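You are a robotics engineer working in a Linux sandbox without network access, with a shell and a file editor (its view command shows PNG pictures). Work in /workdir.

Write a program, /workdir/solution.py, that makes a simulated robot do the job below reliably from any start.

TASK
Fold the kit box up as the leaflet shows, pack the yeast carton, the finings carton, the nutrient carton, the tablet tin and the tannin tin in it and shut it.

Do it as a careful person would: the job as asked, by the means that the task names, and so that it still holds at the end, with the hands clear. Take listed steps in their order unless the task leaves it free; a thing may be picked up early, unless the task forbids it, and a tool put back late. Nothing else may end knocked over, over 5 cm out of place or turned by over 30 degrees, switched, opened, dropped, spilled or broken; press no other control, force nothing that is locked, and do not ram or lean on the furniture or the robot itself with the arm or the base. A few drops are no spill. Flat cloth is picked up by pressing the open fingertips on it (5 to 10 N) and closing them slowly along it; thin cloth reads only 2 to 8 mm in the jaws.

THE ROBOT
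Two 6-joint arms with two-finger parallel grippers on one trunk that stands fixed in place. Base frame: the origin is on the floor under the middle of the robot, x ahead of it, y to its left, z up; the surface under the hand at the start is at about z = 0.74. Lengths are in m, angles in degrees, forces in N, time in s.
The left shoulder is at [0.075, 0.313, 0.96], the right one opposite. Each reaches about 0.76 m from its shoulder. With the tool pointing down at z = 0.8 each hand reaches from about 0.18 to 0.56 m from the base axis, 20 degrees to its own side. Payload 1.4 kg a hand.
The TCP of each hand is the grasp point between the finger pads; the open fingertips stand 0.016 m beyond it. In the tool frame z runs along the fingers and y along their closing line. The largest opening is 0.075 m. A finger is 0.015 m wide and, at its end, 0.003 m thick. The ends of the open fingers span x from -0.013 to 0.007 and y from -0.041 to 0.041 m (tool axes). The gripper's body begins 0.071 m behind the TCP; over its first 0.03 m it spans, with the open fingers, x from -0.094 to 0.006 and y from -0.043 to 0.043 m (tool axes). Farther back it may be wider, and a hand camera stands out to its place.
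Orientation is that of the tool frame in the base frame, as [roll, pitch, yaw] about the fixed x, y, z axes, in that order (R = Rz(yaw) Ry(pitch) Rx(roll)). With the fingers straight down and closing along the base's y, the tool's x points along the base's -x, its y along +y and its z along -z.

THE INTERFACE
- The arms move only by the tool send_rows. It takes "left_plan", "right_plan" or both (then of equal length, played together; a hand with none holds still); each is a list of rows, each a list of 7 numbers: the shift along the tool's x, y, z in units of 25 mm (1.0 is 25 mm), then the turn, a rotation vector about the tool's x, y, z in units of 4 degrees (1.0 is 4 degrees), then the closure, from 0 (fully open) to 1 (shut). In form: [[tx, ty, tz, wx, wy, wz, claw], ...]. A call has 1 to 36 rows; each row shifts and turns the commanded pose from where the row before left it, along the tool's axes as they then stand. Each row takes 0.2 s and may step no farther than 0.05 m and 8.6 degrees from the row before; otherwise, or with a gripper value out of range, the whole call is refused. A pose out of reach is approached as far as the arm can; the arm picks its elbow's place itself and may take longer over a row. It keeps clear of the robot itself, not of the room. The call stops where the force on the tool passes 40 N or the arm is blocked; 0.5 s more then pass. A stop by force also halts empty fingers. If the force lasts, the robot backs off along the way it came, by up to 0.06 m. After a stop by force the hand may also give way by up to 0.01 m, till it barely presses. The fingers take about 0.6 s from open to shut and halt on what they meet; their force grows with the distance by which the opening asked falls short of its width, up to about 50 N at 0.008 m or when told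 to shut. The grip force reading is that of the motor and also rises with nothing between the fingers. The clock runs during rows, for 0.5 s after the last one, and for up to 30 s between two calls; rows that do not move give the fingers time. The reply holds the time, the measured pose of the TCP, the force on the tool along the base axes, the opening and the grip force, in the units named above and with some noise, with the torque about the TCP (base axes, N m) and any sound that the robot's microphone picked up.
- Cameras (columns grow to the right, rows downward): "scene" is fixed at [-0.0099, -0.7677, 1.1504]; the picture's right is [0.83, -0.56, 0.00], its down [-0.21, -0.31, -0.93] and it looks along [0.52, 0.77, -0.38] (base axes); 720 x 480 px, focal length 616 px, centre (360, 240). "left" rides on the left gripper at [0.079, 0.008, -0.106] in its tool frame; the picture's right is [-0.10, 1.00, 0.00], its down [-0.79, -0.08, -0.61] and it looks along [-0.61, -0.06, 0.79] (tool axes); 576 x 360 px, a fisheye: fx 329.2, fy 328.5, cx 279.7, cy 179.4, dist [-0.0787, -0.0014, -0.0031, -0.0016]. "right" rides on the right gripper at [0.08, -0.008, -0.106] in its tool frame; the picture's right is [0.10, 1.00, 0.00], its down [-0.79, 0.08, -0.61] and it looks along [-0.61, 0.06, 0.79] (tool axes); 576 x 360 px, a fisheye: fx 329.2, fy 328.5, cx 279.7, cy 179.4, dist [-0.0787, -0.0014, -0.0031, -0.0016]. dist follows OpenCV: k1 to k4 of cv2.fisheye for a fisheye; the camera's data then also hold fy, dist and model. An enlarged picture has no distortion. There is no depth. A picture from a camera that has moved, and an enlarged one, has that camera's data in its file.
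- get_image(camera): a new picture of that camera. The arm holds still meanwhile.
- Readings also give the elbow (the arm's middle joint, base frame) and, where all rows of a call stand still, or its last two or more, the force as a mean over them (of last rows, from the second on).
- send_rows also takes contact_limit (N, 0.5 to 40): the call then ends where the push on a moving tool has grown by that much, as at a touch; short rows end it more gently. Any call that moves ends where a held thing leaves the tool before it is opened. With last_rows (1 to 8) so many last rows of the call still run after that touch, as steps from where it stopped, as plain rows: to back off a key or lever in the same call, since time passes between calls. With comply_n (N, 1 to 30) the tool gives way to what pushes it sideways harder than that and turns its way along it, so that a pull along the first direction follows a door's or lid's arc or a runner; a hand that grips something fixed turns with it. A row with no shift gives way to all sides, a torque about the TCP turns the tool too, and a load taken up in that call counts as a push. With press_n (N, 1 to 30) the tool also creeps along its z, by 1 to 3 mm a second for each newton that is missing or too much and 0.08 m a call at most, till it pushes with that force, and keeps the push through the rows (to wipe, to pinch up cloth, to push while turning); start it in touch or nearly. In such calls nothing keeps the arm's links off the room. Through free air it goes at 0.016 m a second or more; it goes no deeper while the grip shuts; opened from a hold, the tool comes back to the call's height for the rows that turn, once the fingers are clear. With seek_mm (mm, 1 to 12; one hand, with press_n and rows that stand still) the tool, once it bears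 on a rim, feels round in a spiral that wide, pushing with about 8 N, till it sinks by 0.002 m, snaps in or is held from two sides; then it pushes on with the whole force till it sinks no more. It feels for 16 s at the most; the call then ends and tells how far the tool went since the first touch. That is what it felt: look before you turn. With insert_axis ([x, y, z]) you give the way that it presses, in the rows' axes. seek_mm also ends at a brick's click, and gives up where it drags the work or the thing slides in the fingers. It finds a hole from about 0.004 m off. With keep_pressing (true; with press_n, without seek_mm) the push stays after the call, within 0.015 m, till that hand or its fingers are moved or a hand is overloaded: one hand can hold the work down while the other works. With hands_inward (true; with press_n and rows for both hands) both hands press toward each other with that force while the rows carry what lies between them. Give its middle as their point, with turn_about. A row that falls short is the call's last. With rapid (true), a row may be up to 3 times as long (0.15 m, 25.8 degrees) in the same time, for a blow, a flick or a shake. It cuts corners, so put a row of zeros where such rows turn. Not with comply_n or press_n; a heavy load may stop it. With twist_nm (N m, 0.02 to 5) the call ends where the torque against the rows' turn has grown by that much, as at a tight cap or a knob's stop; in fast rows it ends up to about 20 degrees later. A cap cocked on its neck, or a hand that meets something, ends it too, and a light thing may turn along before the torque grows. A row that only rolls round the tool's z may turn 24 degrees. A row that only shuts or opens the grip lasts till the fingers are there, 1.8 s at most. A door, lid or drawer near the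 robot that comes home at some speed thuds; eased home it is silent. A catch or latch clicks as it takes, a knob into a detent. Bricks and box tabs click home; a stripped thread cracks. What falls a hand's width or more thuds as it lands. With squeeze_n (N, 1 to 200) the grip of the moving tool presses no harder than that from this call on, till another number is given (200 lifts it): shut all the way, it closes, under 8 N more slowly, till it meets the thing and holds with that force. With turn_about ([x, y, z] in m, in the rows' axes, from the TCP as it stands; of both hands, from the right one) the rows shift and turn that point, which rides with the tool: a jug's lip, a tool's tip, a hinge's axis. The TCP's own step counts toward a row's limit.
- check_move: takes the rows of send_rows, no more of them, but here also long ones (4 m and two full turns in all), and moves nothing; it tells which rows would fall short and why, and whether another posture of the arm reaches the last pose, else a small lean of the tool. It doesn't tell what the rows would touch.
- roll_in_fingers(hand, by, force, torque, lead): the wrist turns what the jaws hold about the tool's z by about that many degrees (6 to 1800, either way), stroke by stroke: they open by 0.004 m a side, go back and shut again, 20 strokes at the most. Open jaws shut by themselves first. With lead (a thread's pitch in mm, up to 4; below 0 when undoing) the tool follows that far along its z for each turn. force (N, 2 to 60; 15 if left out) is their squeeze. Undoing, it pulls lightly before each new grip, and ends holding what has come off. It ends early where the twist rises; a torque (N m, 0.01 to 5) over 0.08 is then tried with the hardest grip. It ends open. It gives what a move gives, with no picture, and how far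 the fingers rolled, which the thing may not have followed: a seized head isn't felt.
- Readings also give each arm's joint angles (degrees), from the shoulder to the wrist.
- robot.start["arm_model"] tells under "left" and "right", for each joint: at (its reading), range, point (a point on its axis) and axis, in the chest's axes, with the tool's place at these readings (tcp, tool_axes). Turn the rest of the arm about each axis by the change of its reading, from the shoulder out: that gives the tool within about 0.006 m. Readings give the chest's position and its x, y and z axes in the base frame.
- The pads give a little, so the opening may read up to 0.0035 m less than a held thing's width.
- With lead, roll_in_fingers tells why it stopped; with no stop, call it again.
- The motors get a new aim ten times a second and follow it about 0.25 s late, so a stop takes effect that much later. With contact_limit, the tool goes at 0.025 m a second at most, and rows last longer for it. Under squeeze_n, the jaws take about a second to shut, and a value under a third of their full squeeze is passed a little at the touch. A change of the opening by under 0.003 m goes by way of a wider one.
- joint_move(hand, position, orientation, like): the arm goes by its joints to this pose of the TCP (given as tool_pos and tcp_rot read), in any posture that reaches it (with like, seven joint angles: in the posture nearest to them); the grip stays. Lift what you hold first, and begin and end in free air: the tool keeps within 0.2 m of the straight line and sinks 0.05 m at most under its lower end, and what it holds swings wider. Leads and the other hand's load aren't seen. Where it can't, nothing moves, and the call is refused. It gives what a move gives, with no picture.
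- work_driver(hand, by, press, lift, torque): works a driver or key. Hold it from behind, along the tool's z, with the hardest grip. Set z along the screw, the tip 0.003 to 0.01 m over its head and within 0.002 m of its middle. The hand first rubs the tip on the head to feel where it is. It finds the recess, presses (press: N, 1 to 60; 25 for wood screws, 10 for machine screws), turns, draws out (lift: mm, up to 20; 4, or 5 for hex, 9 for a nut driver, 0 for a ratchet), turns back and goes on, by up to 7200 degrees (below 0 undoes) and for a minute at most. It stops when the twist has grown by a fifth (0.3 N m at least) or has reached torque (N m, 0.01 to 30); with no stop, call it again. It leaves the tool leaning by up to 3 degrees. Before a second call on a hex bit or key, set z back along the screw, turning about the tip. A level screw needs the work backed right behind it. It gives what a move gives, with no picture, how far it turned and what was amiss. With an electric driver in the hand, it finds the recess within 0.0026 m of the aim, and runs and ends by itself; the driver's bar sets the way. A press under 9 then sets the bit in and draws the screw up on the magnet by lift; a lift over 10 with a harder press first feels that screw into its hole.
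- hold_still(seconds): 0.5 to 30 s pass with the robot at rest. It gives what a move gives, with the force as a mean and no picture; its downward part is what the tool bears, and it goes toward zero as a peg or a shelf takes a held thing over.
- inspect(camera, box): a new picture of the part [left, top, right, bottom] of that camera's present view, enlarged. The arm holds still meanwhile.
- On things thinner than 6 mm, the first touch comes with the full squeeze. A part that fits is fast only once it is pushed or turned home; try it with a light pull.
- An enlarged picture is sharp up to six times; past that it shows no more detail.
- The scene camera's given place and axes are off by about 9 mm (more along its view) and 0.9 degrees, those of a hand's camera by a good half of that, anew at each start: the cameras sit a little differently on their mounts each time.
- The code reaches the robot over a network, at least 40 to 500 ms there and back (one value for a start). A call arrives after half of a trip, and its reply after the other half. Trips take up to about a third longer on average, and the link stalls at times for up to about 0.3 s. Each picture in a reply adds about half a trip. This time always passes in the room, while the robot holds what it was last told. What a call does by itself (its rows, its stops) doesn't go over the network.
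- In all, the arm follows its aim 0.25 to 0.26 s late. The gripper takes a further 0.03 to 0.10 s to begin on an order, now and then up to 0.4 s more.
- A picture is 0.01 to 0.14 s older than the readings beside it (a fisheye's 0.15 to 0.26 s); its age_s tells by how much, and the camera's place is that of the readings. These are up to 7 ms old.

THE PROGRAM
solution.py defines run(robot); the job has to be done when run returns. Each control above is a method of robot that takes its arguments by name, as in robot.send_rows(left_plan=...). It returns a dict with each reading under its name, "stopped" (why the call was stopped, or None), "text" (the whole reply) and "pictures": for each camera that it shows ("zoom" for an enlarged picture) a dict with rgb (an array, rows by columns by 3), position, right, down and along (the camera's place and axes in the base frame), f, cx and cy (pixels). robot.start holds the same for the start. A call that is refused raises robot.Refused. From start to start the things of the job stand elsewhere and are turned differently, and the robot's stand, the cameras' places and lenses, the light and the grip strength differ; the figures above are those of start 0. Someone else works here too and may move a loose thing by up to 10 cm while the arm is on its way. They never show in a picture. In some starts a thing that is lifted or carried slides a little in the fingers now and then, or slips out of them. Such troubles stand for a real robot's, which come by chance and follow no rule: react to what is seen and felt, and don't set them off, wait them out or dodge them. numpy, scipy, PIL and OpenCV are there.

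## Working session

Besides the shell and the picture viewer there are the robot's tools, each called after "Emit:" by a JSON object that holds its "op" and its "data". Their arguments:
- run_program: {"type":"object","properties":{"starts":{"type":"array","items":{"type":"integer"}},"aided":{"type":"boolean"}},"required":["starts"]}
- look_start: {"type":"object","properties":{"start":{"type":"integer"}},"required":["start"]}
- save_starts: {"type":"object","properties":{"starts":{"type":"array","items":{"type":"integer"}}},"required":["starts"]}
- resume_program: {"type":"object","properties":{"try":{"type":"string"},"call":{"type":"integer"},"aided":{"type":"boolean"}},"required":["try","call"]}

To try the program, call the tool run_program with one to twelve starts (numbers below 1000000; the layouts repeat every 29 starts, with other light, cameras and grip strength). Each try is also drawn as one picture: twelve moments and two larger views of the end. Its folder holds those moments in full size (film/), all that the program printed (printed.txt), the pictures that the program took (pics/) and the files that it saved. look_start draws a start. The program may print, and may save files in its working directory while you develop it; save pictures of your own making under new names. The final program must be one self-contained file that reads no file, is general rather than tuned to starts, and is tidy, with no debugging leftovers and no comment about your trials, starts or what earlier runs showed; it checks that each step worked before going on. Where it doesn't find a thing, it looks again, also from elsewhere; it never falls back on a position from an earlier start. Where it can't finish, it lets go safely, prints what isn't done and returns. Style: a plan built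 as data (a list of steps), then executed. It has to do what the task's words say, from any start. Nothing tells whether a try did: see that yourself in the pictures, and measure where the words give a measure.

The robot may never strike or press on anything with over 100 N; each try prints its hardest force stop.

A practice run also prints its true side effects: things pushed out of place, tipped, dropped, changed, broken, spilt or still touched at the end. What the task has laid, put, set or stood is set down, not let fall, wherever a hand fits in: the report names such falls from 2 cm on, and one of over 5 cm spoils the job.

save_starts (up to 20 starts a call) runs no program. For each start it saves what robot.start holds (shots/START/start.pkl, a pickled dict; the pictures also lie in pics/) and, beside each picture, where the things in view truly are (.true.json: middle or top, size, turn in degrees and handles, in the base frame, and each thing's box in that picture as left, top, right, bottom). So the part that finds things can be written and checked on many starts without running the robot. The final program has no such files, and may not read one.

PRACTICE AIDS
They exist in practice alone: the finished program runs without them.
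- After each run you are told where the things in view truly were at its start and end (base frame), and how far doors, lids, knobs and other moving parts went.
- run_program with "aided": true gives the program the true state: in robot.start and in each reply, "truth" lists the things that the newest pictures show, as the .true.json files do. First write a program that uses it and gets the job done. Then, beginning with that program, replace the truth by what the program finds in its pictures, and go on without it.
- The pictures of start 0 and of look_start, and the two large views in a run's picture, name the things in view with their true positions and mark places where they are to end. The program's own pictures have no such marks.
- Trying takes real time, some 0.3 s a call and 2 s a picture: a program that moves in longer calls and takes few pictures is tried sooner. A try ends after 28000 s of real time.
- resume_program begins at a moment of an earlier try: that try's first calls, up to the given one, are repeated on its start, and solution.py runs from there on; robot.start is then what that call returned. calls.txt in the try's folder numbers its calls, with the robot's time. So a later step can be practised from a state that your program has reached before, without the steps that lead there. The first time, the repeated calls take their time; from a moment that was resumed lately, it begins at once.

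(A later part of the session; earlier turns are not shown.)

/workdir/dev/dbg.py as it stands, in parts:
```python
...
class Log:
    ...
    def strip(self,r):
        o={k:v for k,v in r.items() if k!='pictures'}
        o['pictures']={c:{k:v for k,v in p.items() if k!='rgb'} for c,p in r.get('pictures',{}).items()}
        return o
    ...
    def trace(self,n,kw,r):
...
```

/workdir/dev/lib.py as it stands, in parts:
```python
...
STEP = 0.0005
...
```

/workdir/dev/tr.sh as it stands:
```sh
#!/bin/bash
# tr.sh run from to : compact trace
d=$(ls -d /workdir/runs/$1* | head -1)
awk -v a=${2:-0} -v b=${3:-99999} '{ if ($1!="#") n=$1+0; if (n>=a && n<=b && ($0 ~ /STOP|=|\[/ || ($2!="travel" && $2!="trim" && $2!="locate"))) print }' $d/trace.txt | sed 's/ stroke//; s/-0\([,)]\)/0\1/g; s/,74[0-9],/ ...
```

```bash
cd /workdir/dev; ./tr.sh 073_start0 57 260 170 | grep -v "swing\|overview\|view " | head -150
```

```text
# STEP 0 fold both side walls up 86
# arrange [0.15] [0.15] [0. 0. 0.] 0.00
# side+ (right, 0.0, -1) 49 [0.15]
60 R(129,3,8) m(1,3,0) z(-3,1) F(-3,-2,1) o65.1 g0
63 R(123,-1,-4) m(-5,-1,-5) z(-4,0) F(0,1,18) o64.8 g0
64 R(123,0,-4) m(0,0,0) z(-4,0) F(-1,-1,25) o64.8 g0
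65 squeeze R(126,0,-4) m(4,0,0) z(-4,-1) F(2,-1,19) o48.9 g17 box=343,-196,10,0
66 R(118,0,18) m(-9,-2,-1) z(48,-1) F(-9,2,22) o44.7 g19 box=333,-199,10,0 side+=51
67 R(127,-1,12) m(9,0,3) z(28,0) F(-2,0,9) o42.2 g0 box=337,-198,11,0 side+=18
68 R(139,-2,48) m(4,-1,-1) z(1,0) F(-2,-1,0) o68.2 g0
# arrange [0.15] [0.15] [0. 0. 0.] 0.00
# side+ (right, 0.0, -1) 49 [0.15]
75 R(130,1,10) m(3,1,1) z(-2,0) F(-3,0,0) o65.2 g0
78 R(124,1,-4) m(-4,1,-5) z(-4,1) F(-1,0,14) o65.2 g0
79 R(124,1,-4) m(0,1,0) z(-4,1) F(-1,1,26) o65.2 g0
80 squeeze R(123,2,-4) m(1,2,0) z(-4,1) F(2,1,19) o44.6 g13 side+=19
81 R(113,3,16) m(-3,3,-1) z(48,0) F(-1,0,14) o42.0 g13 side+=72
82 squeeze R(112,3,22) m(6,2,9) z(53,0) F(-2,0,15) o34.0 g17 box=339,-198,11,0 side+=81
83 squeeze R(108,2,26) m(9,2,16) z(54,0) F(-5,0,19) o27.0 g25 box=342,-197,11,0 side+=89
84 squeeze R(102,2,29) m(11,2,21) z(56,0) F(-6,1,19) o18.6 g22 box=348,-196,11,0 side+=101
85 squeeze R(75,2,17) m(7,0,13) z(54,0) F(-3,1,14) o8.7 g5 box=367,-193,10,0 be+=-7 side+=140 fe+=-7
86 squeeze R(73,3,16) m(9,1,15) z(54,1) F(-2,1,14) o2.6 g27 be+=-18 side+=144 fe+=-18
87 R(101,2,30) m(28,0,23) z(0,0) F(-2,1,12) o2.4 g26 box=377,-189,9,0 be+=-5 side+=91 fe+=-5
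88 R(108,3,65) m(-1,0,-6) z(-1,-1) F(3,1,-1) o26.5 g0 box=373,-190,9,0 side+=73
# arrange [-0.09] [0.1] [-40.   0.   0.] -10.00
94 take_wall R(109,-1,26) m(1,-1,3) z(-17,0) F(0,0,1) o29.8 g0
97 squeeze R(109,1,24) m(1,0,1) z(-17,-1) F(-2,0,0) o2.4 g21 side+=74
98 slide R(109,-1,25) m(-3,-2,-1) z(-18,-1) F(3,1,2) o2.4 g21 box=329,-191,-1,0
100 leave_wal R(112,6,21) m(1,3,-2) z(-17,1) F(0,0,1) o30.5 g0
101 leave_wal R(123,6,65) m(-2,3,-6) z(-18,1) F(0,0,-2) o30.5 g0
# side+ (right, 0.0, 1) 42 [0.1]
107 overfold R(91,4,62) m(-1,4,-1) z(0,1) F(2,-1,-1) o74.5 g0
108 overfold R(89,-5,17) m(-3,-5,-2) z(13,0) F(2,0,0) o74.5 g0
109 overfold R(89,-2,10) m(-4,-2,-3) z(13,-1) F(0,-1,17) o74.0 g0
110 overfold R(75,-3,23) m(1,-4,2) z(43,-1) F(-3,-2,7) o45.1 g0 box=324,-192,-2,0 side+=119 STOP row 9 (right hand): the force on the to
111 overfold R(71,-2,18) m(-2,-3,-3) z(41,-1) F(-1,-1,15) o44.3 g0
112 squeeze R(74,-3,19) m(7,-4,4) z(40,-1) F(2,-1,12) o30.9 g1 side+=133 STOP row 7 (right hand): the arm was blocked
113 squeeze R(78,-2,19) m(13,-2,8) z(33,-1) F(3,1,12) o23.2 g1 side+=135 STOP row 10 (right hand): the arm was blocke
114 squeeze R(92,0,15) m(27,0,9) z(24,-1) F(2,1,17) o18.5 g1 box=322,-191,-2,0 side+=120 STOP row 11 (right hand): the arm was blocke
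115 overfold R(105,-6,54) m(-11,-3,-9) z(-3,0) F(-3,0,0) o74.9 g0 box=321,-186,-3,0 side+=82
# arrange [0.1] [0.1] [0. 0. 0.] 0.00
# side+ (right, 0.0, -1) 42 [0.1]
122 overfold R(83,0,60) m(-4,0,-3) z(-1,0) F(3,0,-1) o74.5 g0
123 overfold R(80,-2,15) m(-6,-2,-3) z(13,0) F(0,1,0) o74.5 g0
124 overfold R(80,-1,10) m(-7,-1,-3) z(13,0) F(0,1,15) o74.3 g0
125 overfold R(64,1,18) m(-7,2,-2) z(35,1) F(1,0,16) o51.9 g0 box=313,-185,-3,0 side+=120
126 squeeze R(63,2,13) m(-3,5,-2) z(26,2) F(4,-1,11) o42.6 g0 box=309,-183,-3,0 side+=134
127 squeeze R(66,3,9) m(2,5,-1) z(20,1) F(0,-1,20) o36.3 g2 be+=-16 side+=142 fe+=-16
128 squeeze R(73,4,6) m(10,6,0) z(13,1) F(0,-1,21) o34.2 g3
129 overfold R(96,0,59) m(-8,4,-4) z(-2,1) F(-2,-2,0) o74.9 g0 box=299,-181,-3,0 be+=-4 side+=83 fe+=-4
# arrange [0.1] [0.1] [40.  0.  0.] 10.00
136 take_wall R(100,2,23) m(-4,2,-1) z(-8,1) F(0,-1,1) o30.0 g0
139 squeeze R(105,3,23) m(-1,1,-1) z(-7,0) F(0,0,0) o2.5 g22 box=297,-181,-4,0
140 slide R(104,3,27) m(0,0,0) z(-7,-1) F(-3,-1,0) o2.5 g22 box=340,-184,7,1
141 leave_wal R(103,2,22) m(0,-1,-1) z(-7,-1) F(0,0,1) o30.7 g0 box=340,-184,7,0
142 leave_wal R(108,2,65) m(-1,-1,-9) z(-8,-1) F(0,2,0) o30.7 g0
# side+ (right, 0.025, 1) 42 [0.09]
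148 overfold R(78,20,54) m(-8,-5,-9) z(-2,-1) F(2,0,-1) o74.8 g0
149 overfold R(79,22,16) m(-8,-3,-4) z(14,0) F(1,-1,-1) o74.8 g0 box=338,-184,7,0
150 overfold R(80,23,11) m(-7,-1,-3) z(15,0) F(1,-1,18) o74.4 g0
151 overfold R(62,22,16) m(-11,-4,-4) z(33,0) F(0,0,19) o51.7 g0 box=330,-185,6,0 side+=118
152 squeeze R(71,23,17) m(5,-4,2) z(26,-1) F(4,1,10) o47.0 g1 box=326,-186,6,0 side+=124 STOP row 8 (right hand): the arm was blocked
153 squeeze R(69,22,8) m(3,-4,-1) z(18,-1) F(0,-1,19) o39.2 g0 box=324,-186,6,0 side+=135
154 squeeze R(75,22,6) m(10,-4,0) z(11,-1) F(-1,-1,19) o36.8 g3 be+=-8 side+=138 fe+=-8
155 overfold R(104,30,70) m(5,5,7) z(1,1) F(-3,-1,0) o73.0 g0 box=319,-185,6,0 be+=-5 side+=83 fe+=-5
# arrange [-0.47] [0.1] [60.  0.  0.] -20.00
162 take_wall R(105,0,26) m(1,0,2) z(-6,0) F(0,0,0) o30.2 g0
163 squeeze R(104,0,22) m(-1,-1,-2) z(-7,-1) F(0,0,3) o2.5 g21
164 slide R(104,0,25) m(-3,0,-2) z(-7,0) F(-3,-2,0) o2.5 g22 box=376,-184,-14,2 back=-2
165 trim R(103,-1,26) m(-2,1,-1) z(-7,0) F(-3,-1,-1) o2.5 g21 box=378,-183,-14,2
166 leave_wal R(102,0,22) m(-3,2,-2) z(-8,1) F(0,1,1) o30.5 g0 box=378,-183,-14,0 back=0
167 leave_wal R(113,3,71) m(2,5,-2) z(-7,1) F(0,0,-2) o30.5 g0
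# side- (right, 0.025, -1) 49 [0.09]
175 R(-130,24,8) m(-2,-1,-1) z(3,0) F(0,0,1) o69.9 g2
178 R(-130,26,4) m(-1,2,2) z(3,0) F(0,0,17) o65.5 g0
179 R(-131,27,3) m(-1,2,0) z(3,0) F(2,1,24) o65.3 g0
180 squeeze R(-126,28,3) m(-4,2,-1) z(2,0) F(-5,0,17) o45.7 g18 box=375,-183,-14,0
181 R(-114,27,18) m(3,1,-7) z(-48,0) F(-3,-1,10) o40.7 g0 side-=22
182 R(-122,26,13) m(-2,1,-3) z(-28,0) F(2,1,3) o41.5 g0 side-=20
183 R(-131,28,57) m(1,3,4) z(0,1) F(1,1,0) o64.4 g0 box=380,-184,-14,0
# arrange [0.11] [0.11] [0. 0. 0.] 0.00
# side- (right, 0.0, -1) 49 [0.11]
189 R(-130,-2,7) m(-3,-2,-2) z(2,0) F(0,0,1) o64.0 g0
192 R(-130,0,3) m(-2,0,2) z(3,0) F(2,1,18) o63.8 g0
193 R(-132,-2,3) m(-1,-1,0) z(3,0) F(4,1,26) o63.5 g0
194 squeeze R(-124,1,3) m(-4,1,-1) z(3,-1) F(-6,-1,18) o44.0 g18 box=376,-183,-14,0 side-=16
195 R(-114,-1,20) m(2,0,-4) z(-48,0) F(-4,-1,12) o41.4 g10 side-=69
196 squeeze R(-111,0,25) m(-2,0,5) z(-51,0) F(-2,0,13) o31.8 g14 side-=76
197 squeeze R(-107,0,30) m(-1,0,14) z(-51,0) F(0,2,15) o23.1 g18 side-=85
198 squeeze R(-98,1,33) m(4,1,20) z(-51,0) F(3,2,19) o13.6 g20 side-=101
199 squeeze R(-80,-2,16) m(0,-3,7) z(-51,-2) F(-1,0,12) o2.9 g6 box=359,-181,-15,0 be-=-7 side-=140 fe-=-7
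200 R(-101,-3,29) m(-14,-7,19) z(3,-2) F(-4,1,19) o2.6 g28 box=353,-184,-14,0 be-=-1 side-=87 fe-=-1
201 R(-107,7,71) m(-2,1,0) z(0,1) F(-1,1,-1) o27.5 g0 side-=76
# arrange [-0.14] [-0.03] [ 20. -30.   0.] 10.00
207 take_wall R(102,-1,24) m(-2,0,0) z(-8,0) F(-1,1,1) o29.9 g0
210 squeeze R(104,4,25) m(4,2,1) z(-8,0) F(1,1,0) o2.6 g22 box=356,-187,-14,0
211 slide R(105,2,24) m(1,0,-2) z(-8,0) F(-3,-1,1) o2.6 g22 box=373,-216,-4,0
212 leave_wal R(105,0,22) m(1,-2,-2) z(-8,0) F(-1,0,1) o30.3 g0
213 leave_wal R(113,-1,65) m(2,-3,-8) z(-8,-1) F(0,0,-1) o30.3 g0
# side- (right, 0.025, -1) 42 [-0.03]
219 overfold R(-93,23,60) m(-2,-1,-3) z(0,0) F(-2,-1,0) o74.9 g0
220 overfold R(-94,25,20) m(-4,0,1) z(-15,1) F(-2,-1,2) o74.9 g0
221 overfold R(-97,24,13) m(-6,-1,0) z(-15,0) F(0,1,21) o74.3 g0
222 overfold R(-79,27,15) m(-4,2,-3) z(-43,0) F(-3,1,13) o38.2 g0 side-=115
223 squeeze R(-76,26,10) m(-3,1,-2) z(-43,0) F(-3,1,22) o21.1 g3 side-=136 fe-=-2
224 squeeze R(-80,26,8) m(-9,1,-2) z(-44,0) F(-3,1,21) o14.5 g6 be-=-10 side-=140 fe-=-10
225 squeeze R(-81,26,9) m(-13,1,1) z(-45,0) F(-4,0,22) o8.4 g8 be-=-14 side-=143 fe-=-14
226 overfold R(-111,27,66) m(2,2,3) z(1,1) F(1,2,0) o75.1 g0 box=369,-216,-4,0 be-=-1 side-=83 fe-=-1
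# arrange [-0.07] [0.] [0. 0. 0.] -10.00
232 take_wall R(109,-1,25) m(5,-1,1) z(-6,0) F(0,1,1) o29.9 g0
235 squeeze R(103,0,21) m(-3,-1,-3) z(-8,0) F(0,0,1) o2.4 g21 box=367,-215,-5,0
236 slide R(103,-1,21) m(-6,1,-6) z(-8,0) F(2,1,0) o2.4 g21 box=364,-215,-13,0
237 trim R(103,-1,23) m(-3,-3,-4) z(-8,0) F(2,1,-1) o2.4 g21 box=366,-217,-14,1
238 leave_wal R(106,0,23) m(-1,-1,-1) z(-7,0) F(0,0,1) o30.6 g0
239 leave_wal R(114,2,70) m(1,1,-3) z(-7,0) F(-1,0,-1) o30.6 g0
# side- (right, 0.025, -1) 42 [-0.02]
246 overfold R(-86,23,61) m(1,-2,-2) z(0,-1) F(-2,-1,-1) o74.7 g0
247 overfold R(-88,26,20) m(-3,1,0) z(-15,0) F(-1,-1,0) o74.7 g0
248 overfold R(-85,28,12) m(0,3,-1) z(-15,1) F(0,2,19) o74.1 g0 box=366,-217,-14,0
249 overfold R(-68,28,17) m(-1,4,-4) z(-41,1) F(-3,-1,16) o46.5 g0 side-=119
250 squeeze R(-63,28,12) m(-1,4,-3) z(-42,1) F(-2,0,21) o29.3 g2 be-=-11 side-=140 fe-=-11
251 squeeze R(-71,25,9) m(-11,1,-2) z(-35,0) F(0,1,18) o21.9 g6 be-=-18 side-=144 fe-=-18
252 squeeze R(-76,25,10) m(-17,1,3) z(-23,0) F(0,1,18) o17.8 g4
253 overfold R(-101,26,66) m(2,2,3) z(0,1) F(2,2,0) o74.3 g0 box=363,-216,-14,0 be-=-5 side-=85 fe-=-5
# {box: (363, -216, 741, -14.0, 0), back ear-: -5.2, back ear+: -5.3, side-: 85.0, side+: 82.8, front: 0.3, front ear-: -4.9, front ear+: -5.2}
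# STEP 1 turn an ear in front ear+ 62
# arrange [0.14] [0.14] [0. 0. 0.] 0.00
# pair 0.16 0.14 0.15
# front ear+ right (False, 1, (0, 90), np.float64(-0.0)) [ 0. 55.  5.]
```

```bash
cd /workdir/dev; cat > st.py <<'E'
import sys,re,glob
for d in sorted(glob.glob(f'/workdir/runs/{sys.argv[1]}*'),key=lambda d:int(d.split('start')[-1])):
    print('==',d.split('/')[-1]); n=0; cnt={}; step=None
    lo,hi=(int(sys.argv[2]),int(sys.argv[3])) if len(sys.argv)>3 else (0,99)
    for l in open(d+'/trace.txt'):
        if l[0]!='#':
            n=int(l.split()[0]); 
            if 'get_image' in l: cnt['pic']=cnt.get('pic',0)+1
            if 'STOP' in l: cnt['STOP']=cnt.get('STOP',0)+1
            if 'slide' in l or ' drag' in l: cnt['mv']=cnt.get('mv',0)+1
        elif l.startswith('# STEP'): step=int(l.split()[2]); cnt={}; n0=n
        elif l.startswith('# {box') and lo<=step<=hi:
            b=re.search(r'\((.*?)\)',l).group(1).split(', '); a=dict((k.strip(),float(v)) for k,v in re.findall(r', ([a-z +-]+): ([-\d.]+)',l))
            g=lambda *k:'/'.join(f'{a.get(x,0):.0f}' for x in k)
            print(f"{step:2d} {n0}-{n} ({b[0]},{b[1]},{b[3][:-2]}) S{g('side+','side-')} FE{g('front ear+','front ear-')} BE{g('back ear+','back ear-')} F{g('front','top','inner')}"+(f" W{g('wing+','wing-','flap')} B{g('back','lid')}" if step>9 else ''),' '.join(f'{k}{v}' for k,v in cnt.items()))
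E
python3 st.py 073 0 9
```

```text
== 073_start0
 0 57-257 (363,-216,-14) S83/85 FE-5/-5 BE-5/-5 F0/0/0 pic28 mv5 STOP5
 1 257-272 (362,-216,-14) S82/85 FE71/-5 BE-5/-5 F0/0/0 pic2
 2 272-299 (377,-211,-4) S82/82 FE71/69 BE-5/-5 F0/0/0 mv1 pic4
 3 299-313 (377,-212,-4) S82/77 FE71/69 BE-5/76 F0/0/0 pic2
 4 313-356 (376,-209,-3) S83/77 FE71/68 BE67/75 F0/-0/-0 pic6 mv1
 5 356-427 (377,-206,-1) S83/77 FE70/68 BE66/75 F0/14/1 pic10
 6 427-538 (314,-187,8) S82/86 FE70/69 BE66/75 F0/14/1 mv3 pic12 STOP5
== 073_start1
 0 57-352 (332,-136,-172) S79/81 FE-2/0 BE-2/0 F0/0/0 pic42 mv8 STOP3
 1 352-391 (390,-135,178) S80/80 FE67/0 BE-2/0 F0/0/0 mv1 pic6
 2 391-405 (390,-135,178) S80/81 FE67/72 BE-2/0 F0/-0/0 pic2
 3 405-420 (390,-135,178) S80/76 FE67/72 BE-2/73 F0/-0/0 pic2
 4 420-435 (390,-135,178) S77/76 FE67/72 BE67/73 F0/-0/0 pic2
 5 435-506 (392,-162,178) S77/76 FE66/71 BE66/72 F0/6/10 pic10 STOP1
 6 506-571 (372,-179,167) S69/76 FE30/71 BE66/72 F0/14/36 pic6
== 073_start3
 0 58-288 (380,-484,3) S84/80 FE-1/-3 BE-1/-3 F0/0/0 mv7 pic32 STOP7
 1 288-348 (361,-340,0) S79/79 FE66/-3 BE-1/-3 F0/0/0 mv1 pic8 STOP3
 2 348-363 (360,-338,0) S79/81 FE66/72 BE-1/-3 F0/0/0 pic2
 3 363-377 (362,-343,0) S79/82 FE66/72 BE-1/68 F0/0/0 pic2
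 4 377-392 (383,-353,8) S83/82 FE66/71 BE62/67 F0/0/0 pic2
 5 392-475 (380,-336,9) S83/82 FE66/71 BE62/67 F0/14/1 pic12
 6 475-543 (300,-252,-9) S81/67 FE66/71 BE62/67 F0/58/1 mv2 pic8 STOP2
 7 543-753 (356,-293,-9) S89/89 FE90/90 BE61/66 F89/84/95 mv3 pic24 STOP1
 8 753-768 (355,-299,-9) S89/89 FE90/90 BE61/95 F89/84/95 pic2
 9 768-782 (358,-305,-8) S89/89 FE90/90 BE94/95 F89/84/95 pic2
== 073_start6
 0 57-282 (383,-201,162) S85/77 FE-6/-0 BE-6/0 F0/0/0 mv7 pic32 STOP7
 1 282-325 (384,-202,161) S84/77 FE16/-0 BE-7/0 F0/1/1 pic6
== 073_start7
 0 57-340 (418,-334,-171) S78/83 FE-4/-2 BE-4/-2 F0/0/0 pic40 mv10 STOP14
 1 340-355 (418,-334,-171) S50/82 FE67/-2 BE-3/-2 F0/0/0 pic2
 2 355-411 (424,-290,-171) S50/79 FE66/66 BE-3/-2 F0/0/0 mv2 pic8 STOP1
 3 411-426 (424,-291,-172) S50/72 FE66/66 BE-3/82 F0/0/0 pic2
 4 426-442 (436,-283,-170) S50/72 FE66/66 BE67/81 F0/0/0 pic2
 5 442-521 (438,-289,-172) S50/72 FE66/66 BE67/81 F0/7/10 pic10 STOP1
 6 521-578 (438,-306,-160) S26/66 FE66/69 BE67/80 F0/53/10 STOP1 pic6 mv1
 7 578-741 (425,-147,-143) S27/89 FE111/90 BE67/80 F90/80/99 pic10 mv2 STOP4
 8 741-769 (451,-175,-176) S27/89 FE111/90 BE67/86 F89/80/99 mv1 pic4
 9 769-857 (544,-135,165) S3/92 FE82/90 BE70/86 F90/80/99 mv3 pic12
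== 073_start9
 0 58-282 (394,-198,157) S84/82 FE-9/0 BE-9/0 F0/0/0 mv8 pic32 STOP3
 1 282-326 (409,-201,163) S85/81 FE71/0 BE-9/0 F0/0/1 pic6 mv1
 2 326-355 (396,-232,-177) S82/78 FE71/72 BE-9/0 F0/-0/0 mv1 pic4
 3 355-370 (396,-233,-177) S82/75 FE71/72 BE-9/80 F0/-0/0 pic2
 4 370-386 (397,-233,-177) S77/75 FE70/72 BE62/80 F0/-0/0 pic2
 5 386-497 (399,-262,-179) S77/75 FE70/70 BE61/79 F0/1/16 pic14 STOP1
 6 497-518 (401,-262,-179) S77/67 FE70/56 BE61/79 F0/39/20 pic2
 7 518-884 (425,-307,175) S77/67 FE69/58 BE61/78 F0/6/11 pic48
== 073_start10
 0 57-355 (327,-535,13) S76/84 FE0/-6 BE0/-6 F0/0/0 mv13 pic42 STOP6
 1 355-412 (290,-335,-6) S76/84 FE76/-6 BE0/-6 F0/0/0 mv2 pic8 STOP2
 2 412-464 (342,-334,11) S76/77 FE75/70 BE0/-6 F0/0/0 mv2 pic8 STOP4
 3 464-493 (340,-364,1) S75/82 FE75/70 BE0/67 F0/0/0 mv1 pic4
 4 493-508 (340,-363,1) S81/82 FE75/70 BE74/67 F0/0/0 pic2
 5 508-649 (326,-364,3) S82/82 FE74/70 BE73/66 F0/14/1 pic20 STOP1 mv1
 6 649-754 (292,-198,16) S81/68 FE74/55 BE73/67 F1/17/1 mv2 pic10 STOP1
== 073_start13
 0 57-305 (400,-322,-157) S84/83 FE-6/-3 BE-6/-3 F0/0/0 mv9 pic34 STOP11
 1 305-364 (393,-297,-161) S78/82 FE65/-3 BE-6/-3 F0/0/0 pic8 mv1
 2 364-407 (448,-269,-171) S76/74 FE65/74 BE-6/-3 F0/0/0 pic6 mv1
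 3 407-435 (422,-264,-171) S71/74 FE65/74 BE-6/79 F0/0/0 mv1 pic4
 4 435-451 (422,-265,-171) S77/74 FE65/74 BE63/79 F0/0/0 pic2
 5 451-550 (431,-284,-172) S77/74 FE64/72 BE62/78 F0/14/4 pic12 STOP1
 6 550-612 (441,-284,-171) S77/67 FE64/57 BE62/78 F0/58/4 pic6
 7 612-704 (401,-179,-161) S89/89 FE90/90 BE62/78 F90/81/98 pic8 mv1 STOP1
 8 704-718 (413,-177,-157) S89/90 FE90/90 BE62/95 F90/81/98 pic2
 9 718-746 (352,-179,-148) S89/90 FE90/90 BE95/95 F90/82/98 mv1 pic4
```

```bash
cd /workdir/dev; f(){ ./tr.sh $1 $2 $3 165 | grep -v "^[0-9]* \(swing\|overview\|view\|take_wall\|leave_wal\|slide\)\|^# {"; }; f 073_start0 427 470; echo; f 073_start1 506 535; echo; f 073_start13 550 612
```

```text
# STEP 6 crease the front walls top 58
# arrange [0.12] [0.14] [-20.   0.   0.] -10.00
432 squeeze R(103,-1,20) m(-2,-2,-4) z(-8,0) F(2,1,0) o2.5 g22
434 trim R(104,-1,26) m(-2,-3,-1) z(-8,0) F(2,1,-1) o2.5 g21 box=355,-207,-11,1
# pair -0.01 -0.02 0.12
444 hold_down L(15,-119,20) m(4,-10,16) z(26,-37) F(-2,2,13) o0.1 g39 box=348,-204,-13,0 side-=92 fe-=66 STOP row 9 (left hand): the arm was blocked 
445 hold_down L(14,-120,20) m(3,-11,15) z(26,-38) F(2,-4,14) o0.1 g38 STOP row 6 (left hand): the arm was blocked 
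447 push_up R(41,-176,51) m(3,1,0) z(-1,45) F(1,-1,0) o66.6 g0
448 push_up R(38,-163,30) m(0,0,-1) z(-1,45) F(0,0,1) o66.6 g0
449 push_up R(35,-145,45) m(2,2,4) z(1,45) F(2,-2,-2) o66.8 g1 box=346,-200,-10,0 front=3 top=24 inner=5
#    goal 33.40 est 36.93 r 38.10 push 0.35
450 push_up R(37,-139,58) m(6,4,8) z(3,46) F(4,-4,-3) o66.8 g2 box=345,-197,-9,0 side-=89 front=7 top=29 inner=8
#    goal 46.40 est 58.33 r 39.34 push 1.55
451 push_up R(37,-138,60) m(8,4,4) z(5,46) F(2,-4,-2) o66.8 g1 box=341,-192,-6,0
#    goal 59.40 est 68.68 r 37.57 push 2.47
452 push_up R(36,-138,60) m(9,1,1) z(7,45) F(2,-3,-2) o66.8 g1 box=339,-189,-4,1
#    goal 72.40 est 75.03 r 36.75 push 2.74
453 push_up R(37,-137,61) m(9,-4,0) z(8,44) F(1,-4,-3) o66.9 g1 box=337,-187,-3,0 front=9
#    goal 85.40 est 81.37 r 36.77 push 2.33
454 push_up R(37,-137,60) m(11,-7,-1) z(10,43) F(2,-5,-2) o66.9 g1 box=336,-183,-1,0
#    goal 98.40 est 89.26 r 35.45 push 1.42
455 push_up R(36,-133,56) m(11,-9,-3) z(10,42) F(2,-8,-2) o67.0 g2 box=336,-181,0,0 front=7 inner=10
#    goal 111.40 est 100.50 r 32.18 push 0.33
#    goal 111.40 est 100.50 r 32.18 push -0.76
456 crease_to R(37,-132,56) m(12,-8,-4) z(10,42) F(1,-7,-1) o67.0 g2
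#    goal 111.40 est 102.81 r 31.72 push -1.62
457 crease_to R(37,-132,56) m(12,-8,-4) z(10,42) F(2,-6,-1) o67.0 g1
458 crease_to R(22,-197,136) m(5,1,7) z(8,43) F(0,0,0) o66.6 g0 box=333,-180,-1,0 side-=86 top=14 inner=1 front=0
459 let_up L(1,-110,70) m(1,4,-9) z(18,-41) F(2,-2,-1) o0.1 g39 box=330,-179,-2,0 fe-=69
# arrange [0.14] [0.14] [ 20. -30.   0.] 0.00
469 squeeze R(104,1,23) m(0,2,0) z(-8,0) F(-1,0,1) o1.9 g20

# STEP 6 crease the front walls top 58
# pair 0.01 0.00 0.12
508 travel R(22,-107,10) m(2,1,-7) z(-16,-24) F(0,0,3) o0.0 g40 side+=86 fe+=28
509 hold_down R(36,-119,0) m(16,-12,-5) z(-12,-28) F(1,3,25) o0.0 g40 box=392,-161,754,178,9 side+=76 front=9 top=4 back=-2
510 hold_down R(35,-119,0) m(15,-13,-5) z(-12,-28) F(1,2,22) o0.0 g39 side+=74
511 travel L(-25,-187,104) m(0,-1,-2) z(0,45) F(3,-1,0) o66.1 g0 box=392,-160,756,178,10 fe+=26
512 push_up L(-27,-174,52) m(-2,0,1) z(0,45) F(0,0,1) o66.1 g0
513 push_up L(-26,-159,33) m(-2,1,1) z(0,45) F(1,0,1) o66.1 g0
514 push_up L(-26,-146,38) m(-1,-7,-4) z(0,44) F(0,-3,-2) o66.3 g2 top=11 inner=16
#    goal 34.45 est 25.75 r 43.67 push -0.87
515 push_up L(-26,-136,52) m(-1,-5,1) z(0,44) F(1,-5,-2) o66.5 g2 side+=72 top=21 inner=26
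#    goal 47.45 est 43.97 r 41.65 push -1.22
516 push_up L(-26,-127,59) m(-2,-2,3) z(0,45) F(0,-5,-2) o66.5 g2 top=27 inner=37
#    goal 60.45 est 59.10 r 40.14 push -1.35
517 push_up L(-26,-116,62) m(-1,1,3) z(0,45) F(-1,-5,-3) o66.5 g3 top=29 inner=52
#    goal 73.45 est 75.58 r 39.08 push -1.14
518 push_up L(-25,-115,62) m(-1,-5,1) z(0,45) F(4,-10,2) o66.5 g3 inner=54
#    goal 86.45 est 79.03 r 38.25 push -1.88
519 push_up L(-25,-114,62) m(-1,-12,0) z(-1,44) F(3,-12,5) o66.5 g2
#    goal 99.45 est 80.42 r 38.04 push -3.79
520 push_up L(-27,-112,52) m(-2,-17,-8) z(-2,42) F(3,-12,6) o66.5 g2 box=390,-162,754,177,9
#    goal 112.45 est 82.28 r 28.40 push -5.00
#    goal 112.45 est 82.28 r 28.40 push -5.00
521 crease_to L(-27,-111,51) m(-2,-16,-9) z(-2,41) F(3,-14,6) o66.6 g3
#    goal 112.45 est 82.91 r 27.59 push -5.00
522 crease_to L(-27,-111,51) m(-2,-16,-9) z(-2,41) F(3,-13,6) o66.6 g3
523 crease_to L(-25,-171,130) m(-1,1,1) z(-1,45) F(1,0,-1) o65.9 g0 box=390,-163,752,177,8 fe+=21 front=8 top=13 inner=30
524 let_up R(40,-106,71) m(-2,-3,4) z(-13,-29) F(0,-1,-3) o0.0 g40 box=390,-163,177,0 fe+=37 front=1 back=0
# pair -0.01 -0.02 0.12
533 hold_down R(33,-119,0) m(13,-11,-5) z(-13,-28) F(0,-1,19) o0.0 g40 box=390,-163,177,5 side+=74 fe+=16 front=5 top=11
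535 push_up L(-23,-164,68) m(2,-1,0) z(0,45) F(0,-1,0) o66.6 g0

# STEP 6 crease the front walls top 58
# pair -0.01 -0.02 0.12
552 travel R(-17,-108,19) m(3,0,3) z(15,-42) F(0,0,1) o0.0 g30 fe-=64
553 hold_down R(-36,-106,2) m(-16,2,-2) z(12,-42) F(3,1,23) o0.0 g30 fe-=56 side-=55
555 push_up L(28,-179,46) m(3,-4,-5) z(1,44) F(2,-1,2) o66.0 g0
556 push_up L(26,-163,31) m(1,-2,-1) z(0,45) F(2,-2,1) o66.0 g0
557 push_up L(24,-144,42) m(-1,-3,-1) z(0,45) F(0,-3,-1) o66.2 g1 inner=9 top=24
#    goal 35.28 est 32.05 r 40.74 push -0.32
558 push_up L(24,-134,51) m(-1,-1,0) z(0,45) F(-1,-6,-2) o66.1 g2 inner=14 top=36
#    goal 48.28 est 46.93 r 37.34 push -0.46
559 push_up L(24,-120,63) m(-1,6,6) z(0,46) F(3,-7,-1) o66.1 g2 top=59
#    goal 61.28 est 73.32 r 39.38 push 0.75
560 push_up L(24,-116,64) m(-1,3,4) z(0,46) F(2,-7,-1) o66.0 g2 top=66
#    goal 74.28 est 80.22 r 39.66 push 1.34
561 push_up L(24,-109,65) m(-1,2,3) z(0,46) F(2,-7,1) o66.0 g2 top=75
#    goal 87.28 est 90.21 r 40.00 push 1.64
562 push_up L(24,-101,65) m(-1,1,3) z(0,46) F(2,-6,3) o66.0 g1 top=86
#    goal 100.28 est 101.66 r 40.28 push 1.77
563 push_up L(24,-94,63) m(-1,0,4) z(0,45) F(2,-6,4) o65.9 g1 top=97
#    goal 113.28 est 111.18 r 40.81 push 1.56
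#    goal 113.28 est 111.18 r 40.81 push 1.36
#    goal 113.28 est 111.18 r 40.81 push 1.15
564 crease_to L(22,-168,134) m(-4,2,4) z(-1,46) F(0,1,0) o65.8 g0 inner=4 top=50
565 let_up R(-33,-81,48) m(6,1,-19) z(14,-42) F(-3,1,-1) o0.0 g29 box=433,-284,-173,0 fe-=58 side-=67
# pair -0.02 -0.02 0.02
573 travel R(-11,-114,21) m(9,-6,4) z(16,-42) F(0,0,1) o0.0 g30 fe-=55
574 hold_down R(-33,-114,2) m(-11,-7,-3) z(12,-43) F(4,2,24) o0.0 g29 fe-=30 side-=48
575 hold_down R(-33,-114,2) m(-11,-7,-3) z(12,-43) F(-1,1,20) o0.0 g29
577 push_up L(22,-160,72) m(0,-1,-2) z(1,44) F(1,-1,1) o66.1 g0
578 push_up L(21,-144,56) m(-2,0,2) z(1,45) F(0,-3,1) o66.1 g0
579 push_up L(22,-119,64) m(-1,3,6) z(0,46) F(1,-4,-1) o65.9 g1 inner=6 top=70
#    goal 69.28 est 76.83 r 40.63 push 0.76
580 push_up L(23,-110,67) m(0,4,6) z(1,46) F(1,-6,1) o66.2 g1 inner=8 top=80
#    goal 82.28 est 88.84 r 41.89 push 1.41
581 push_up L(22,-109,59) m(-1,-3,-3) z(0,44) F(1,-6,1) o66.2 g1
#    goal 95.28 est 89.86 r 34.59 push 0.87
582 push_up L(25,-107,46) m(1,-10,-14) z(1,42) F(1,-7,1) o66.2 g2
#    goal 108.28 est 91.66 r 22.61 push -0.79
583 push_up L(28,-106,35) m(4,-17,-22) z(1,40) F(2,-8,3) o66.2 g1
#    goal 121.28 est 94.16 r 12.17 push -3.50
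#    goal 121.28 est 94.16 r 12.17 push -5.00
584 crease_to L(28,-106,35) m(5,-16,-22) z(1,40) F(1,-11,5) o66.3 g2 top=82
#    goal 121.28 est 97.24 r 12.44 push -5.00
585 crease_to L(28,-105,35) m(5,-16,-22) z(1,40) F(1,-11,5) o66.3 g2 fe-=31
586 crease_to L(23,-165,135) m(0,5,6) z(1,46) F(1,1,-2) o65.9 g0 inner=4 top=50
587 let_up R(-34,-85,55) m(1,3,-12) z(13,-43) F(0,1,-1) o0.0 g29 box=437,-282,-173,0 fe-=50 side-=67
# pair -0.02 -0.02 0.01
595 hold_down R(-29,-109,2) m(-9,-1,-3) z(13,-42) F(2,2,21) o0.0 g29 side-=49
597 push_up L(25,-160,73) m(0,-2,-1) z(0,45) F(1,-1,1) o66.0 g0
598 push_up L(25,-143,56) m(0,1,2) z(0,45) F(1,-2,1) o66.0 g0
599 push_up L(24,-110,71) m(-1,8,10) z(0,47) F(1,-4,1) o65.7 g1 inner=8 top=81
#    goal 76.00 est 90.03 r 45.07 push 1.40
600 push_up L(24,-102,70) m(-1,7,9) z(0,47) F(1,-5,0) o66.2 g0 top=89
#    goal 89.00 est 99.24 r 45.09 push 2.43
601 push_up L(24,-96,70) m(-1,5,8) z(0,46) F(1,-5,2) o66.2 g0 inner=10 top=95
#    goal 102.00 est 106.48 r 45.52 push 2.88
602 push_up L(23,-93,69) m(-2,-1,10) z(0,45) F(3,-9,7) o66.1 g0 top=97 fe-=54
#    goal 115.00 est 109.40 r 45.77 push 2.32
603 push_up L(24,-92,68) m(-2,-4,13) z(1,44) F(4,-12,11) o66.1 g0 box=439,-283,-172,1 top=99 fe-=57 side-=48
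#    goal 128.00 est 113.21 r 46.59 push 0.84
#    goal 128 est 113.21 r 46.59 push -0.64
604 crease_to L(23,-91,68) m(-1,-2,13) z(1,45) F(3,-12,11) o65.8 g0 top=101 fe-=59
#    goal 128 est 116.25 r 47.44 push -1.82
605 crease_to L(23,-90,68) m(-1,-1,13) z(1,44) F(3,-11,11) o65.8 g0
606 crease_to L(19,-170,138) m(-4,3,9) z(1,46) F(0,0,-1) o65.9 g0 box=441,-284,-171,0 inner=4 top=58
607 let_up R(-41,-82,65) m(-4,2,-2) z(10,-42) F(-3,0,-1) o0.0 g29 side-=67
# STEP 7 roll the front wall over and lock its tabs
# front (right, 0.018, 1) 49 [0.14]
```

```bash
cd /workdir/dev; f(){ ./tr.sh $1 $2 $3 130 | grep -v "^[0-9]* \(swing\|overview\|view\|take_wall\|leave_wal\|slide\)\|^# {\|^# arr" | awk '/^# /{print; k=0; next} {k++} (k>=3 && k<=7){print}' | sed 's/ m([^)]*)//' ; }; f 073_start0 356 427; echo; f 073_start9 386 497 | head -42; echo;  f 073_start9 518 560
```

```text
# STEP 5 lift the inner wall off the table top 14
# top (right, -0.018, -1) 30 [0.14]
361 R(-19,-161,1) z(0,3) F(0,2,20) o71.3 g0
362 squeeze R(-19,-155,-1) z(0,3) F(0,-5,19) o53.9 g16 box=375,-214,-3,0
363 R(-16,-151,14) z(0,-30) F(-1,-3,13) o50.6 g5 top=21 inner=14
364 R(-19,-157,5) z(0,-8) F(0,0,5) o49.8 g0 top=4 inner=-1
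365 R(-20,-169,50) z(0,0) F(0,0,-2) o74.6 g0 box=376,-208,-2,0
# top (right, -0.018, -1) 30 [0.13]
375 R(-17,-161,0) z(0,2) F(0,3,25) o73.0 g0
376 squeeze R(-17,-154,-1) z(0,2) F(1,-5,19) o56.6 g16 box=376,-214,-2,0
377 R(-17,-154,-1) z(0,2) F(0,-4,19) o56.6 g17
378 R(-17,-155,-1) z(0,2) F(1,-5,20) o56.1 g16
379 R(-15,-151,14) z(1,-30) F(-1,-4,10) o50.8 g3 top=24 inner=14
# top (right, -0.018, -1) 30 [0.14]
391 R(-20,-161,0) z(0,3) F(1,3,24) o71.1 g0
392 squeeze R(-20,-156,-1) z(0,3) F(0,-5,16) o51.4 g14 box=376,-214,-2,0
393 R(-17,-151,14) z(0,-29) F(-2,-4,14) o49.6 g6 top=28 inner=15
394 R(-18,-158,4) z(0,-6) F(-3,0,6) o49.6 g5 top=13 inner=4
395 R(-19,-170,50) z(0,0) F(1,0,-1) o73.5 g0 box=377,-205,-2,0 top=10 inner=1
# top (right, -0.018, -1) 30 [0.13]
405 R(-17,-162,0) z(0,3) F(0,3,26) o71.0 g0
406 squeeze R(-17,-156,-1) z(0,3) F(0,-4,14) o51.4 g13 box=377,-209,-2,0
407 R(-15,-151,14) z(1,-30) F(-2,-2,14) o50.1 g6 top=32 inner=14
408 R(-16,-157,4) z(1,-5) F(-2,0,6) o49.8 g5 top=15 inner=4
409 R(-20,-164,47) z(0,0) F(-1,0,-1) o73.7 g0 box=377,-205,-2,0 top=12 inner=1
# top (right, -0.018, -1) 30 [0.12]
419 R(-20,-161,0) z(0,3) F(1,3,24) o71.2 g0
420 squeeze R(-22,-155,-1) z(0,3) F(1,-5,17) o51.0 g13 box=377,-210,-1,0
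421 R(-20,-150,14) z(0,-29) F(-1,-2,14) o49.6 g5 top=35 inner=13
422 R(-21,-157,4) z(0,-4) F(-1,0,5) o49.3 g5 top=17 inner=4
423 R(-21,-164,45) z(-1,0) F(-1,0,-2) o73.2 g0 box=377,-206,-1,0 top=14 inner=1
# STEP 6 crease the front walls top 58

# STEP 5 lift the inner wall off the table top 14
# top (right, 0.018, 1) 30 [0.14]
393 R(16,-164,2) z(-1,2) F(0,0,27) o70.5 g0
394 squeeze R(15,-156,1) z(-1,2) F(-1,-4,19) o56.1 g16
395 R(16,-157,2) z(-1,2) F(-1,-3,18) o56.2 g17
396 R(16,-156,2) z(-1,2) F(0,-3,17) o56.2 g16
397 R(18,-154,16) z(1,-32) F(-1,-3,13) o48.7 g0
# top (right, 0.018, 1) 30 [0.13]
410 R(13,-163,2) z(-1,2) F(2,3,29) o71.3 g0
411 squeeze R(12,-157,2) z(-2,2) F(-1,-5,14) o54.6 g9 box=397,-234,-178,0
412 R(11,-154,16) z(-1,-31) F(-1,-4,8) o48.7 g0 box=396,-236,-178,0
413 R(11,-158,6) z(-1,-8) F(1,2,8) o49.4 g0
414 R(13,-172,52) z(-1,-1) F(2,0,-1) o72.2 g0 box=396,-242,-178,0
# top (right, 0.018, 1) 30 [0.12]
425 R(15,-164,3) z(-1,3) F(0,3,27) o70.5 g0
426 squeeze R(16,-159,2) z(-1,2) F(1,-6,13) o50.5 g8
427 R(14,-155,17) z(-1,-30) F(-2,-5,9) o49.5 g4 top=14 inner=21
428 R(12,-155,16) z(0,-25) F(-2,-1,4) o48.8 g0 inner=4 top=0 STOP row 4 (right hand): the held thing left
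429 L(84,-738,184) z(0,0) F(-1,0,0) o0.0 g0 R(13,-159,7) m(-4,-3,0) z(-2,-10) F(1,2,4) o48.8 g0 box=395,-238,-178,0
# top (right, 0.018, 1) 30 [0.11]
441 R(24,-155,3) z(1,3) F(0,2,26) o71.6 g0
442 squeeze R(23,-154,1) z(0,2) F(0,-3,22) o55.8 g16 box=395,-238,-178,0
443 R(23,-155,2) z(0,2) F(0,-3,22) o54.7 g16
444 R(25,-158,16) z(1,-31) F(-1,-3,10) o48.3 g0 box=396,-242,-178,0 inner=7
445 R(24,-162,6) z(0,-7) F(2,1,6) o49.0 g0
# top (right, 0.018, 1) 30 [0.1]
457 R(23,-159,1) z(0,2) F(0,0,29) o71.8 g0
458 squeeze R(21,-153,2) z(-1,2) F(0,-5,17) o59.8 g17 box=397,-244,-178,0
459 R(21,-154,2) z(-1,2) F(0,-5,17) o59.6 g17
460 R(21,-154,2) z(-1,2) F(-1,-5,17) o59.3 g16
461 R(21,-154,16) z(0,-32) F(-1,-4,10) o49.0 g2 box=397,-246,-178,0 top=13 inner=30
# top (right, 0.018, 1) 30 [0.14]
474 R(29,-154,3) z(1,3) F(1,3,29) o70.6 g0
475 squeeze R(28,-156,1) z(1,3) F(3,-2,18) o48.6 g4 box=397,-248,-178,0
476 R(29,-155,16) z(2,-30) F(0,-3,13) o48.2 g1 top=13 inner=32
477 R(31,-158,4) z(1,-5) F(3,1,8) o48.7 g3 inner=13 top=0
478 R(27,-164,47) z(0,0) F(0,-1,-2) o72.3 g0 box=400,-256,-179,0
# top (right, 0.018, 1) 30 [0.13]
489 R(20,-159,2) z(0,3) F(0,4,28) o71.0 g0
490 squeeze R(18,-157,2) z(-1,2) F(0,-5,15) o50.9 g8
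491 R(19,-153,16) z(0,-30) F(-1,-3,12) o48.3 g2 top=14 inner=35
492 R(18,-158,4) z(0,-5) F(2,1,7) o48.7 g4 top=0 inner=17

# STEP 7 roll the front wall over and lock its tabs
# front (right, 0.018, 1) 49 [0.14]
523 trim R(26,-145,4) z(0,2) F(4,-1,2) o72.1 g0 box=405,-295,-179,1 top=-4
524 trim R(26,-145,6) z(0,4) F(2,0,1) o72.0 g1 box=407,-298,-180,1
525 R(25,-147,4) z(-1,2) F(-2,1,22) o69.5 g0 top=-5
526 R(25,-147,4) z(-1,1) F(1,1,25) o69.5 g0
527 squeeze R(23,-148,4) z(-3,0) F(-1,-4,14) o48.3 g3 front=0 inner=4
# front (right, 0.018, 1) 49 [0.13]
540 trim R(19,-107,6) z(0,3) F(3,1,2) o71.7 g0 front=-1
541 R(19,-108,4) z(0,2) F(-1,2,23) o69.3 g0 box=408,-298,-180,0 top=-4 inner=6
542 R(18,-108,4) z(0,2) F(1,2,27) o69.2 g0
543 squeeze R(19,-115,3) z(-2,0) F(-1,-4,17) o45.5 g3 box=409,-301,-180,0 top=-1
544 R(19,-116,2) z(-2,-1) F(-1,1,8) o45.2 g0 inner=8
# front (right, 0.018, 1) 49 [0.12]
555 trim R(22,-111,5) z(0,3) F(3,-1,4) o72.1 g0 top=0 inner=9
557 R(20,-111,3) z(0,2) F(0,0,22) o69.9 g0 top=-4 inner=6
558 R(19,-112,3) z(1,0) F(1,1,26) o69.9 g0
559 squeeze R(18,-114,3) z(-1,0) F(-1,-4,18) o50.4 g8 box=409,-292,180,0 top=-2
560 R(18,-105,19) z(1,-46) F(2,-1,13) o44.0 g0 top=7 inner=11
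```

```bash
cd /workdir/dev; f(){ ./tr.sh $1 $2 $3 150 | grep -v "^[0-9]* \(swing\|overview\|view\|take_wall\|leave_wal\|slide\|let_up\|squeeze\|trim\)\|^# {"; }; f 073_start6 282 312; f 073_start9 282 326; f 073_start3 288 348; f 073_start7 340 355
```

```text
# STEP 1 turn an ear in front ear+ 62
# pair 0.14 0.14 0.12
# front ear+ left (False, -1, (25, 90), np.float64(-20.0)) [-0. 25.  5.]
285 hold_down R(-2,26,2) m(-3,1,-3) z(0,-30) F(-1,0,19) o0.0 g12
287 turn_ear L(112,-79,22) m(-7,4,6) z(-4,22) F(1,-1,3) o34.0 g0 fe+=2 side+=118
288 turn_ear L(83,-87,30) m(13,14,11) z(0,23) F(7,-1,4) o33.8 g0 fe+=-4 side+=138 be+=-8
289 turn_ear L(83,-55,27) m(30,-22,11) z(4,16) F(7,-8,8) o34.3 g2 fe+=-14 side+=141 be+=-14
290 turn_ear L(68,-83,82) m(1,5,6) z(-3,21) F(1,0,-1) o33.9 g0 fe+=-4 side+=86 be+=-8
# pair 0.14 0.14 0.12
# front ear+ left (False, -1, (25, 90), np.float64(-20.0)) [-0. 25.  5.]
299 hold_down R(-1,26,2) m(-2,1,-3) z(0,-30) F(-1,2,20) o0.0 g12
301 turn_ear L(91,-79,36) m(-27,6,21) z(-8,23) F(-1,-1,6) o34.1 g1 side+=127
302 turn_ear L(79,-85,28) m(9,16,9) z(-1,23) F(5,-2,4) o33.8 g0 fe+=-14 side+=141 be+=-15
303 turn_ear L(96,-41,17) m(43,-8,2) z(5,17) F(7,-5,6) o34.1 g0 fe+=-7 side+=137 be+=-8
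304 turn_ear L(70,-82,79) m(3,6,3) z(-3,21) F(0,1,-1) o34.1 g0 fe+=-4 side+=86
# pair 0.14 0.14 0.12
# front ear+ left (False, -1, (25, 90), np.float64(-20.0)) [-0. 25.  5.]
# STEP 1 turn an ear in front ear+ 62
# pair 0.11 0.14 0.10
# front ear+ left (False, -1, (25, 55), np.float64(-20.0)) [ 0. 55.  5.]
286 hold_down R(-1,53,2) m(-1,-2,-3) z(-16,-25) F(2,4,25) o0.0 g20
287 hold_down R(-4,52,4) m(-4,-3,-1) z(-17,-26) F(2,3,18) o0.0 g20
289 turn_ear L(124,-78,20) m(2,3,4) z(-2,22) F(1,0,3) o34.0 g0 fe+=5 side+=107
290 turn_ear L(94,-89,28) m(8,5,9) z(-3,21) F(5,0,1) o33.7 g0 box=402,-199,153,0 side+=134 fe+=0
291 turn_ear L(71,-40,28) m(17,-6,13) z(-1,19) F(5,-5,6) o34.4 g1 fe+=-10 side+=139 be+=-12
292 turn_ear L(80,-74,84) m(-3,7,8) z(-5,21) F(-2,0,0) o34.0 g0 fe+=-1 side+=85 be+=-9
# arrange [0.14] [0.14] [0. 0. 0.] 10.00
# pair 0.12 0.14 0.11
# front ear+ left (False, 1, (0, 55), np.float64(-20.0)) [-0. 55.  5.]
315 hold_down R(-15,52,4) m(-15,-3,-1) z(-25,-36) F(4,2,21) o0.0 g0
317 turn_ear L(104,-121,16) m(-1,1,0) z(-3,20) F(0,1,0) o33.7 g0
318 turn_ear L(63,-103,25) m(-5,0,6) z(-4,21) F(1,0,1) o33.7 g1 fe+=39 side+=88
319 turn_ear L(31,-33,25) m(1,8,10) z(-3,21) F(3,-3,1) o33.8 g0 fe+=135 side+=90
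320 turn_ear L(68,-91,71) m(0,-1,-4) z(-3,20) F(-1,0,0) o33.8 g0 fe+=71 side+=85
# STEP 2 turn an ear in front ear- 62
# arrange [-0.01] [0.14] [-20. -30.   0.] 20.00
# STEP 1 turn an ear in front ear+ 62
# arrange [-0.65] [0.14] [-20. 120.   0.] -10.00
# pair 0.16 0.14 0.15
# front ear+ right (False, 1, (0, 90), np.float64(-0.0)) [ 0. 55.  5.]
304 hold_down L(-3,53,6) m(-3,-2,1) z(23,-36) F(-3,5,12) o0.2 g29
305 hold_down L(-3,53,6) m(-3,-2,1) z(23,-36) F(-3,5,12) o0.2 g28
307 turn_ear R(107,-125,15) m(4,-1,-1) z(-3,0) F(1,0,0) o33.8 g0
308 turn_ear R(66,-106,13) m(0,-1,-7) z(-4,0) F(0,0,-1) o33.9 g0 fe+=34
309 turn_ear R(54,-59,10) m(20,-26,-5) z(1,-4) F(3,-9,0) o34.6 g4 box=358,-366,-6,1 side+=94 fe+=94
310 turn_ear R(72,-89,78) m(10,0,2) z(-1,0) F(0,0,-1) o34.1 g0 box=357,-367,-6,0 side+=85 fe+=52
# pair 0.16 0.14 0.15
# front ear+ right (False, 1, (0, 90), np.float64(-0.0)) [ 0. 55.  5.]
320 hold_down L(2,52,11) m(2,-4,6) z(24,-36) F(-1,2,10) o0.2 g28 STOP row 9 (left hand): the arm was blocked 
321 hold_down L(-1,52,9) m(-1,-4,4) z(24,-36) F(1,-3,6) o0.2 g28 STOP row 5 (left hand): the arm was blocked 
323 turn_ear R(68,-107,22) m(-1,-3,1) z(-3,-1) F(1,0,1) o34.0 g0
324 turn_ear R(50,-79,13) m(-3,-2,-6) z(-4,0) F(-2,0,0) o34.2 g0 fe+=73
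325 turn_ear R(38,-56,11) m(5,0,-4) z(-3,0) F(2,-1,-1) o34.2 g0 box=358,-347,-3,0 fe+=97
326 turn_ear R(55,-115,78) m(0,2,2) z(-3,0) F(0,1,-1) o33.8 g0 side+=81 fe+=53
# pair 0.16 0.14 0.15
# front ear+ right (False, 1, (0, 90), np.float64(-0.0)) [-0. 25.  5.]
336 hold_down L(-5,25,6) m(-5,-1,1) z(23,-36) F(-3,5,12) o0.2 g29
337 hold_down L(-3,24,11) m(-3,-3,6) z(23,-37) F(-2,4,12) o0.2 g29 STOP row 3 (left hand): the arm was blocked 
339 turn_ear R(62,-103,20) m(-5,1,-1) z(-4,0) F(0,0,1) o34.6 g0
340 turn_ear R(50,-76,14) m(-2,0,-5) z(-4,0) F(-2,-1,0) o34.6 g0 fe+=76
341 turn_ear R(38,-38,12) m(5,2,-2) z(-2,1) F(1,-1,0) o34.6 g1 box=361,-342,0,0 side+=84 fe+=127
342 turn_ear R(61,-100,77) m(4,1,2) z(-2,0) F(0,0,-1) o34.6 g0 side+=79 fe+=66
# STEP 2 turn an ear in front ear- 62
# pair 0.15 0.14 0.14
# front ear- right (False, -1, (0, 90), np.float64(-0.0)) [ 0. 55.  5.]
# STEP 1 turn an ear in front ear+ 62
# pair -0.00 -0.01 0.14
# front ear+ right (False, -1, (0, 90), np.float64(20.0)) [  -0. -165.    5.]
343 hold_down L(3,-165,3) m(3,0,-2) z(1,45) F(1,-3,14) o0.0 g36
344 hold_down L(4,-165,3) m(4,0,-2) z(1,45) F(2,-4,15) o0.0 g37
346 turn_ear R(134,-116,12) m(22,-1,-4) z(1,-20) F(3,1,1) o33.8 g0 fe+=-1 side+=16 be+=-1
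347 turn_ear R(81,-105,20) m(-2,-1,1) z(-3,-20) F(3,0,0) o34.3 g1 fe+=32 side+=76 be+=-3
348 turn_ear R(64,-38,15) m(7,4,0) z(-1,-19) F(1,-2,1) o33.9 g0 fe+=128 side+=62
349 turn_ear R(85,-95,81) m(-4,-1,5) z(-4,-21) F(0,0,-1) o33.9 g0 fe+=67 side+=50
# STEP 2 turn an ear in front ear- 62
# arrange [0.06] [0.14] [20. 60.  0.] 0.00
```

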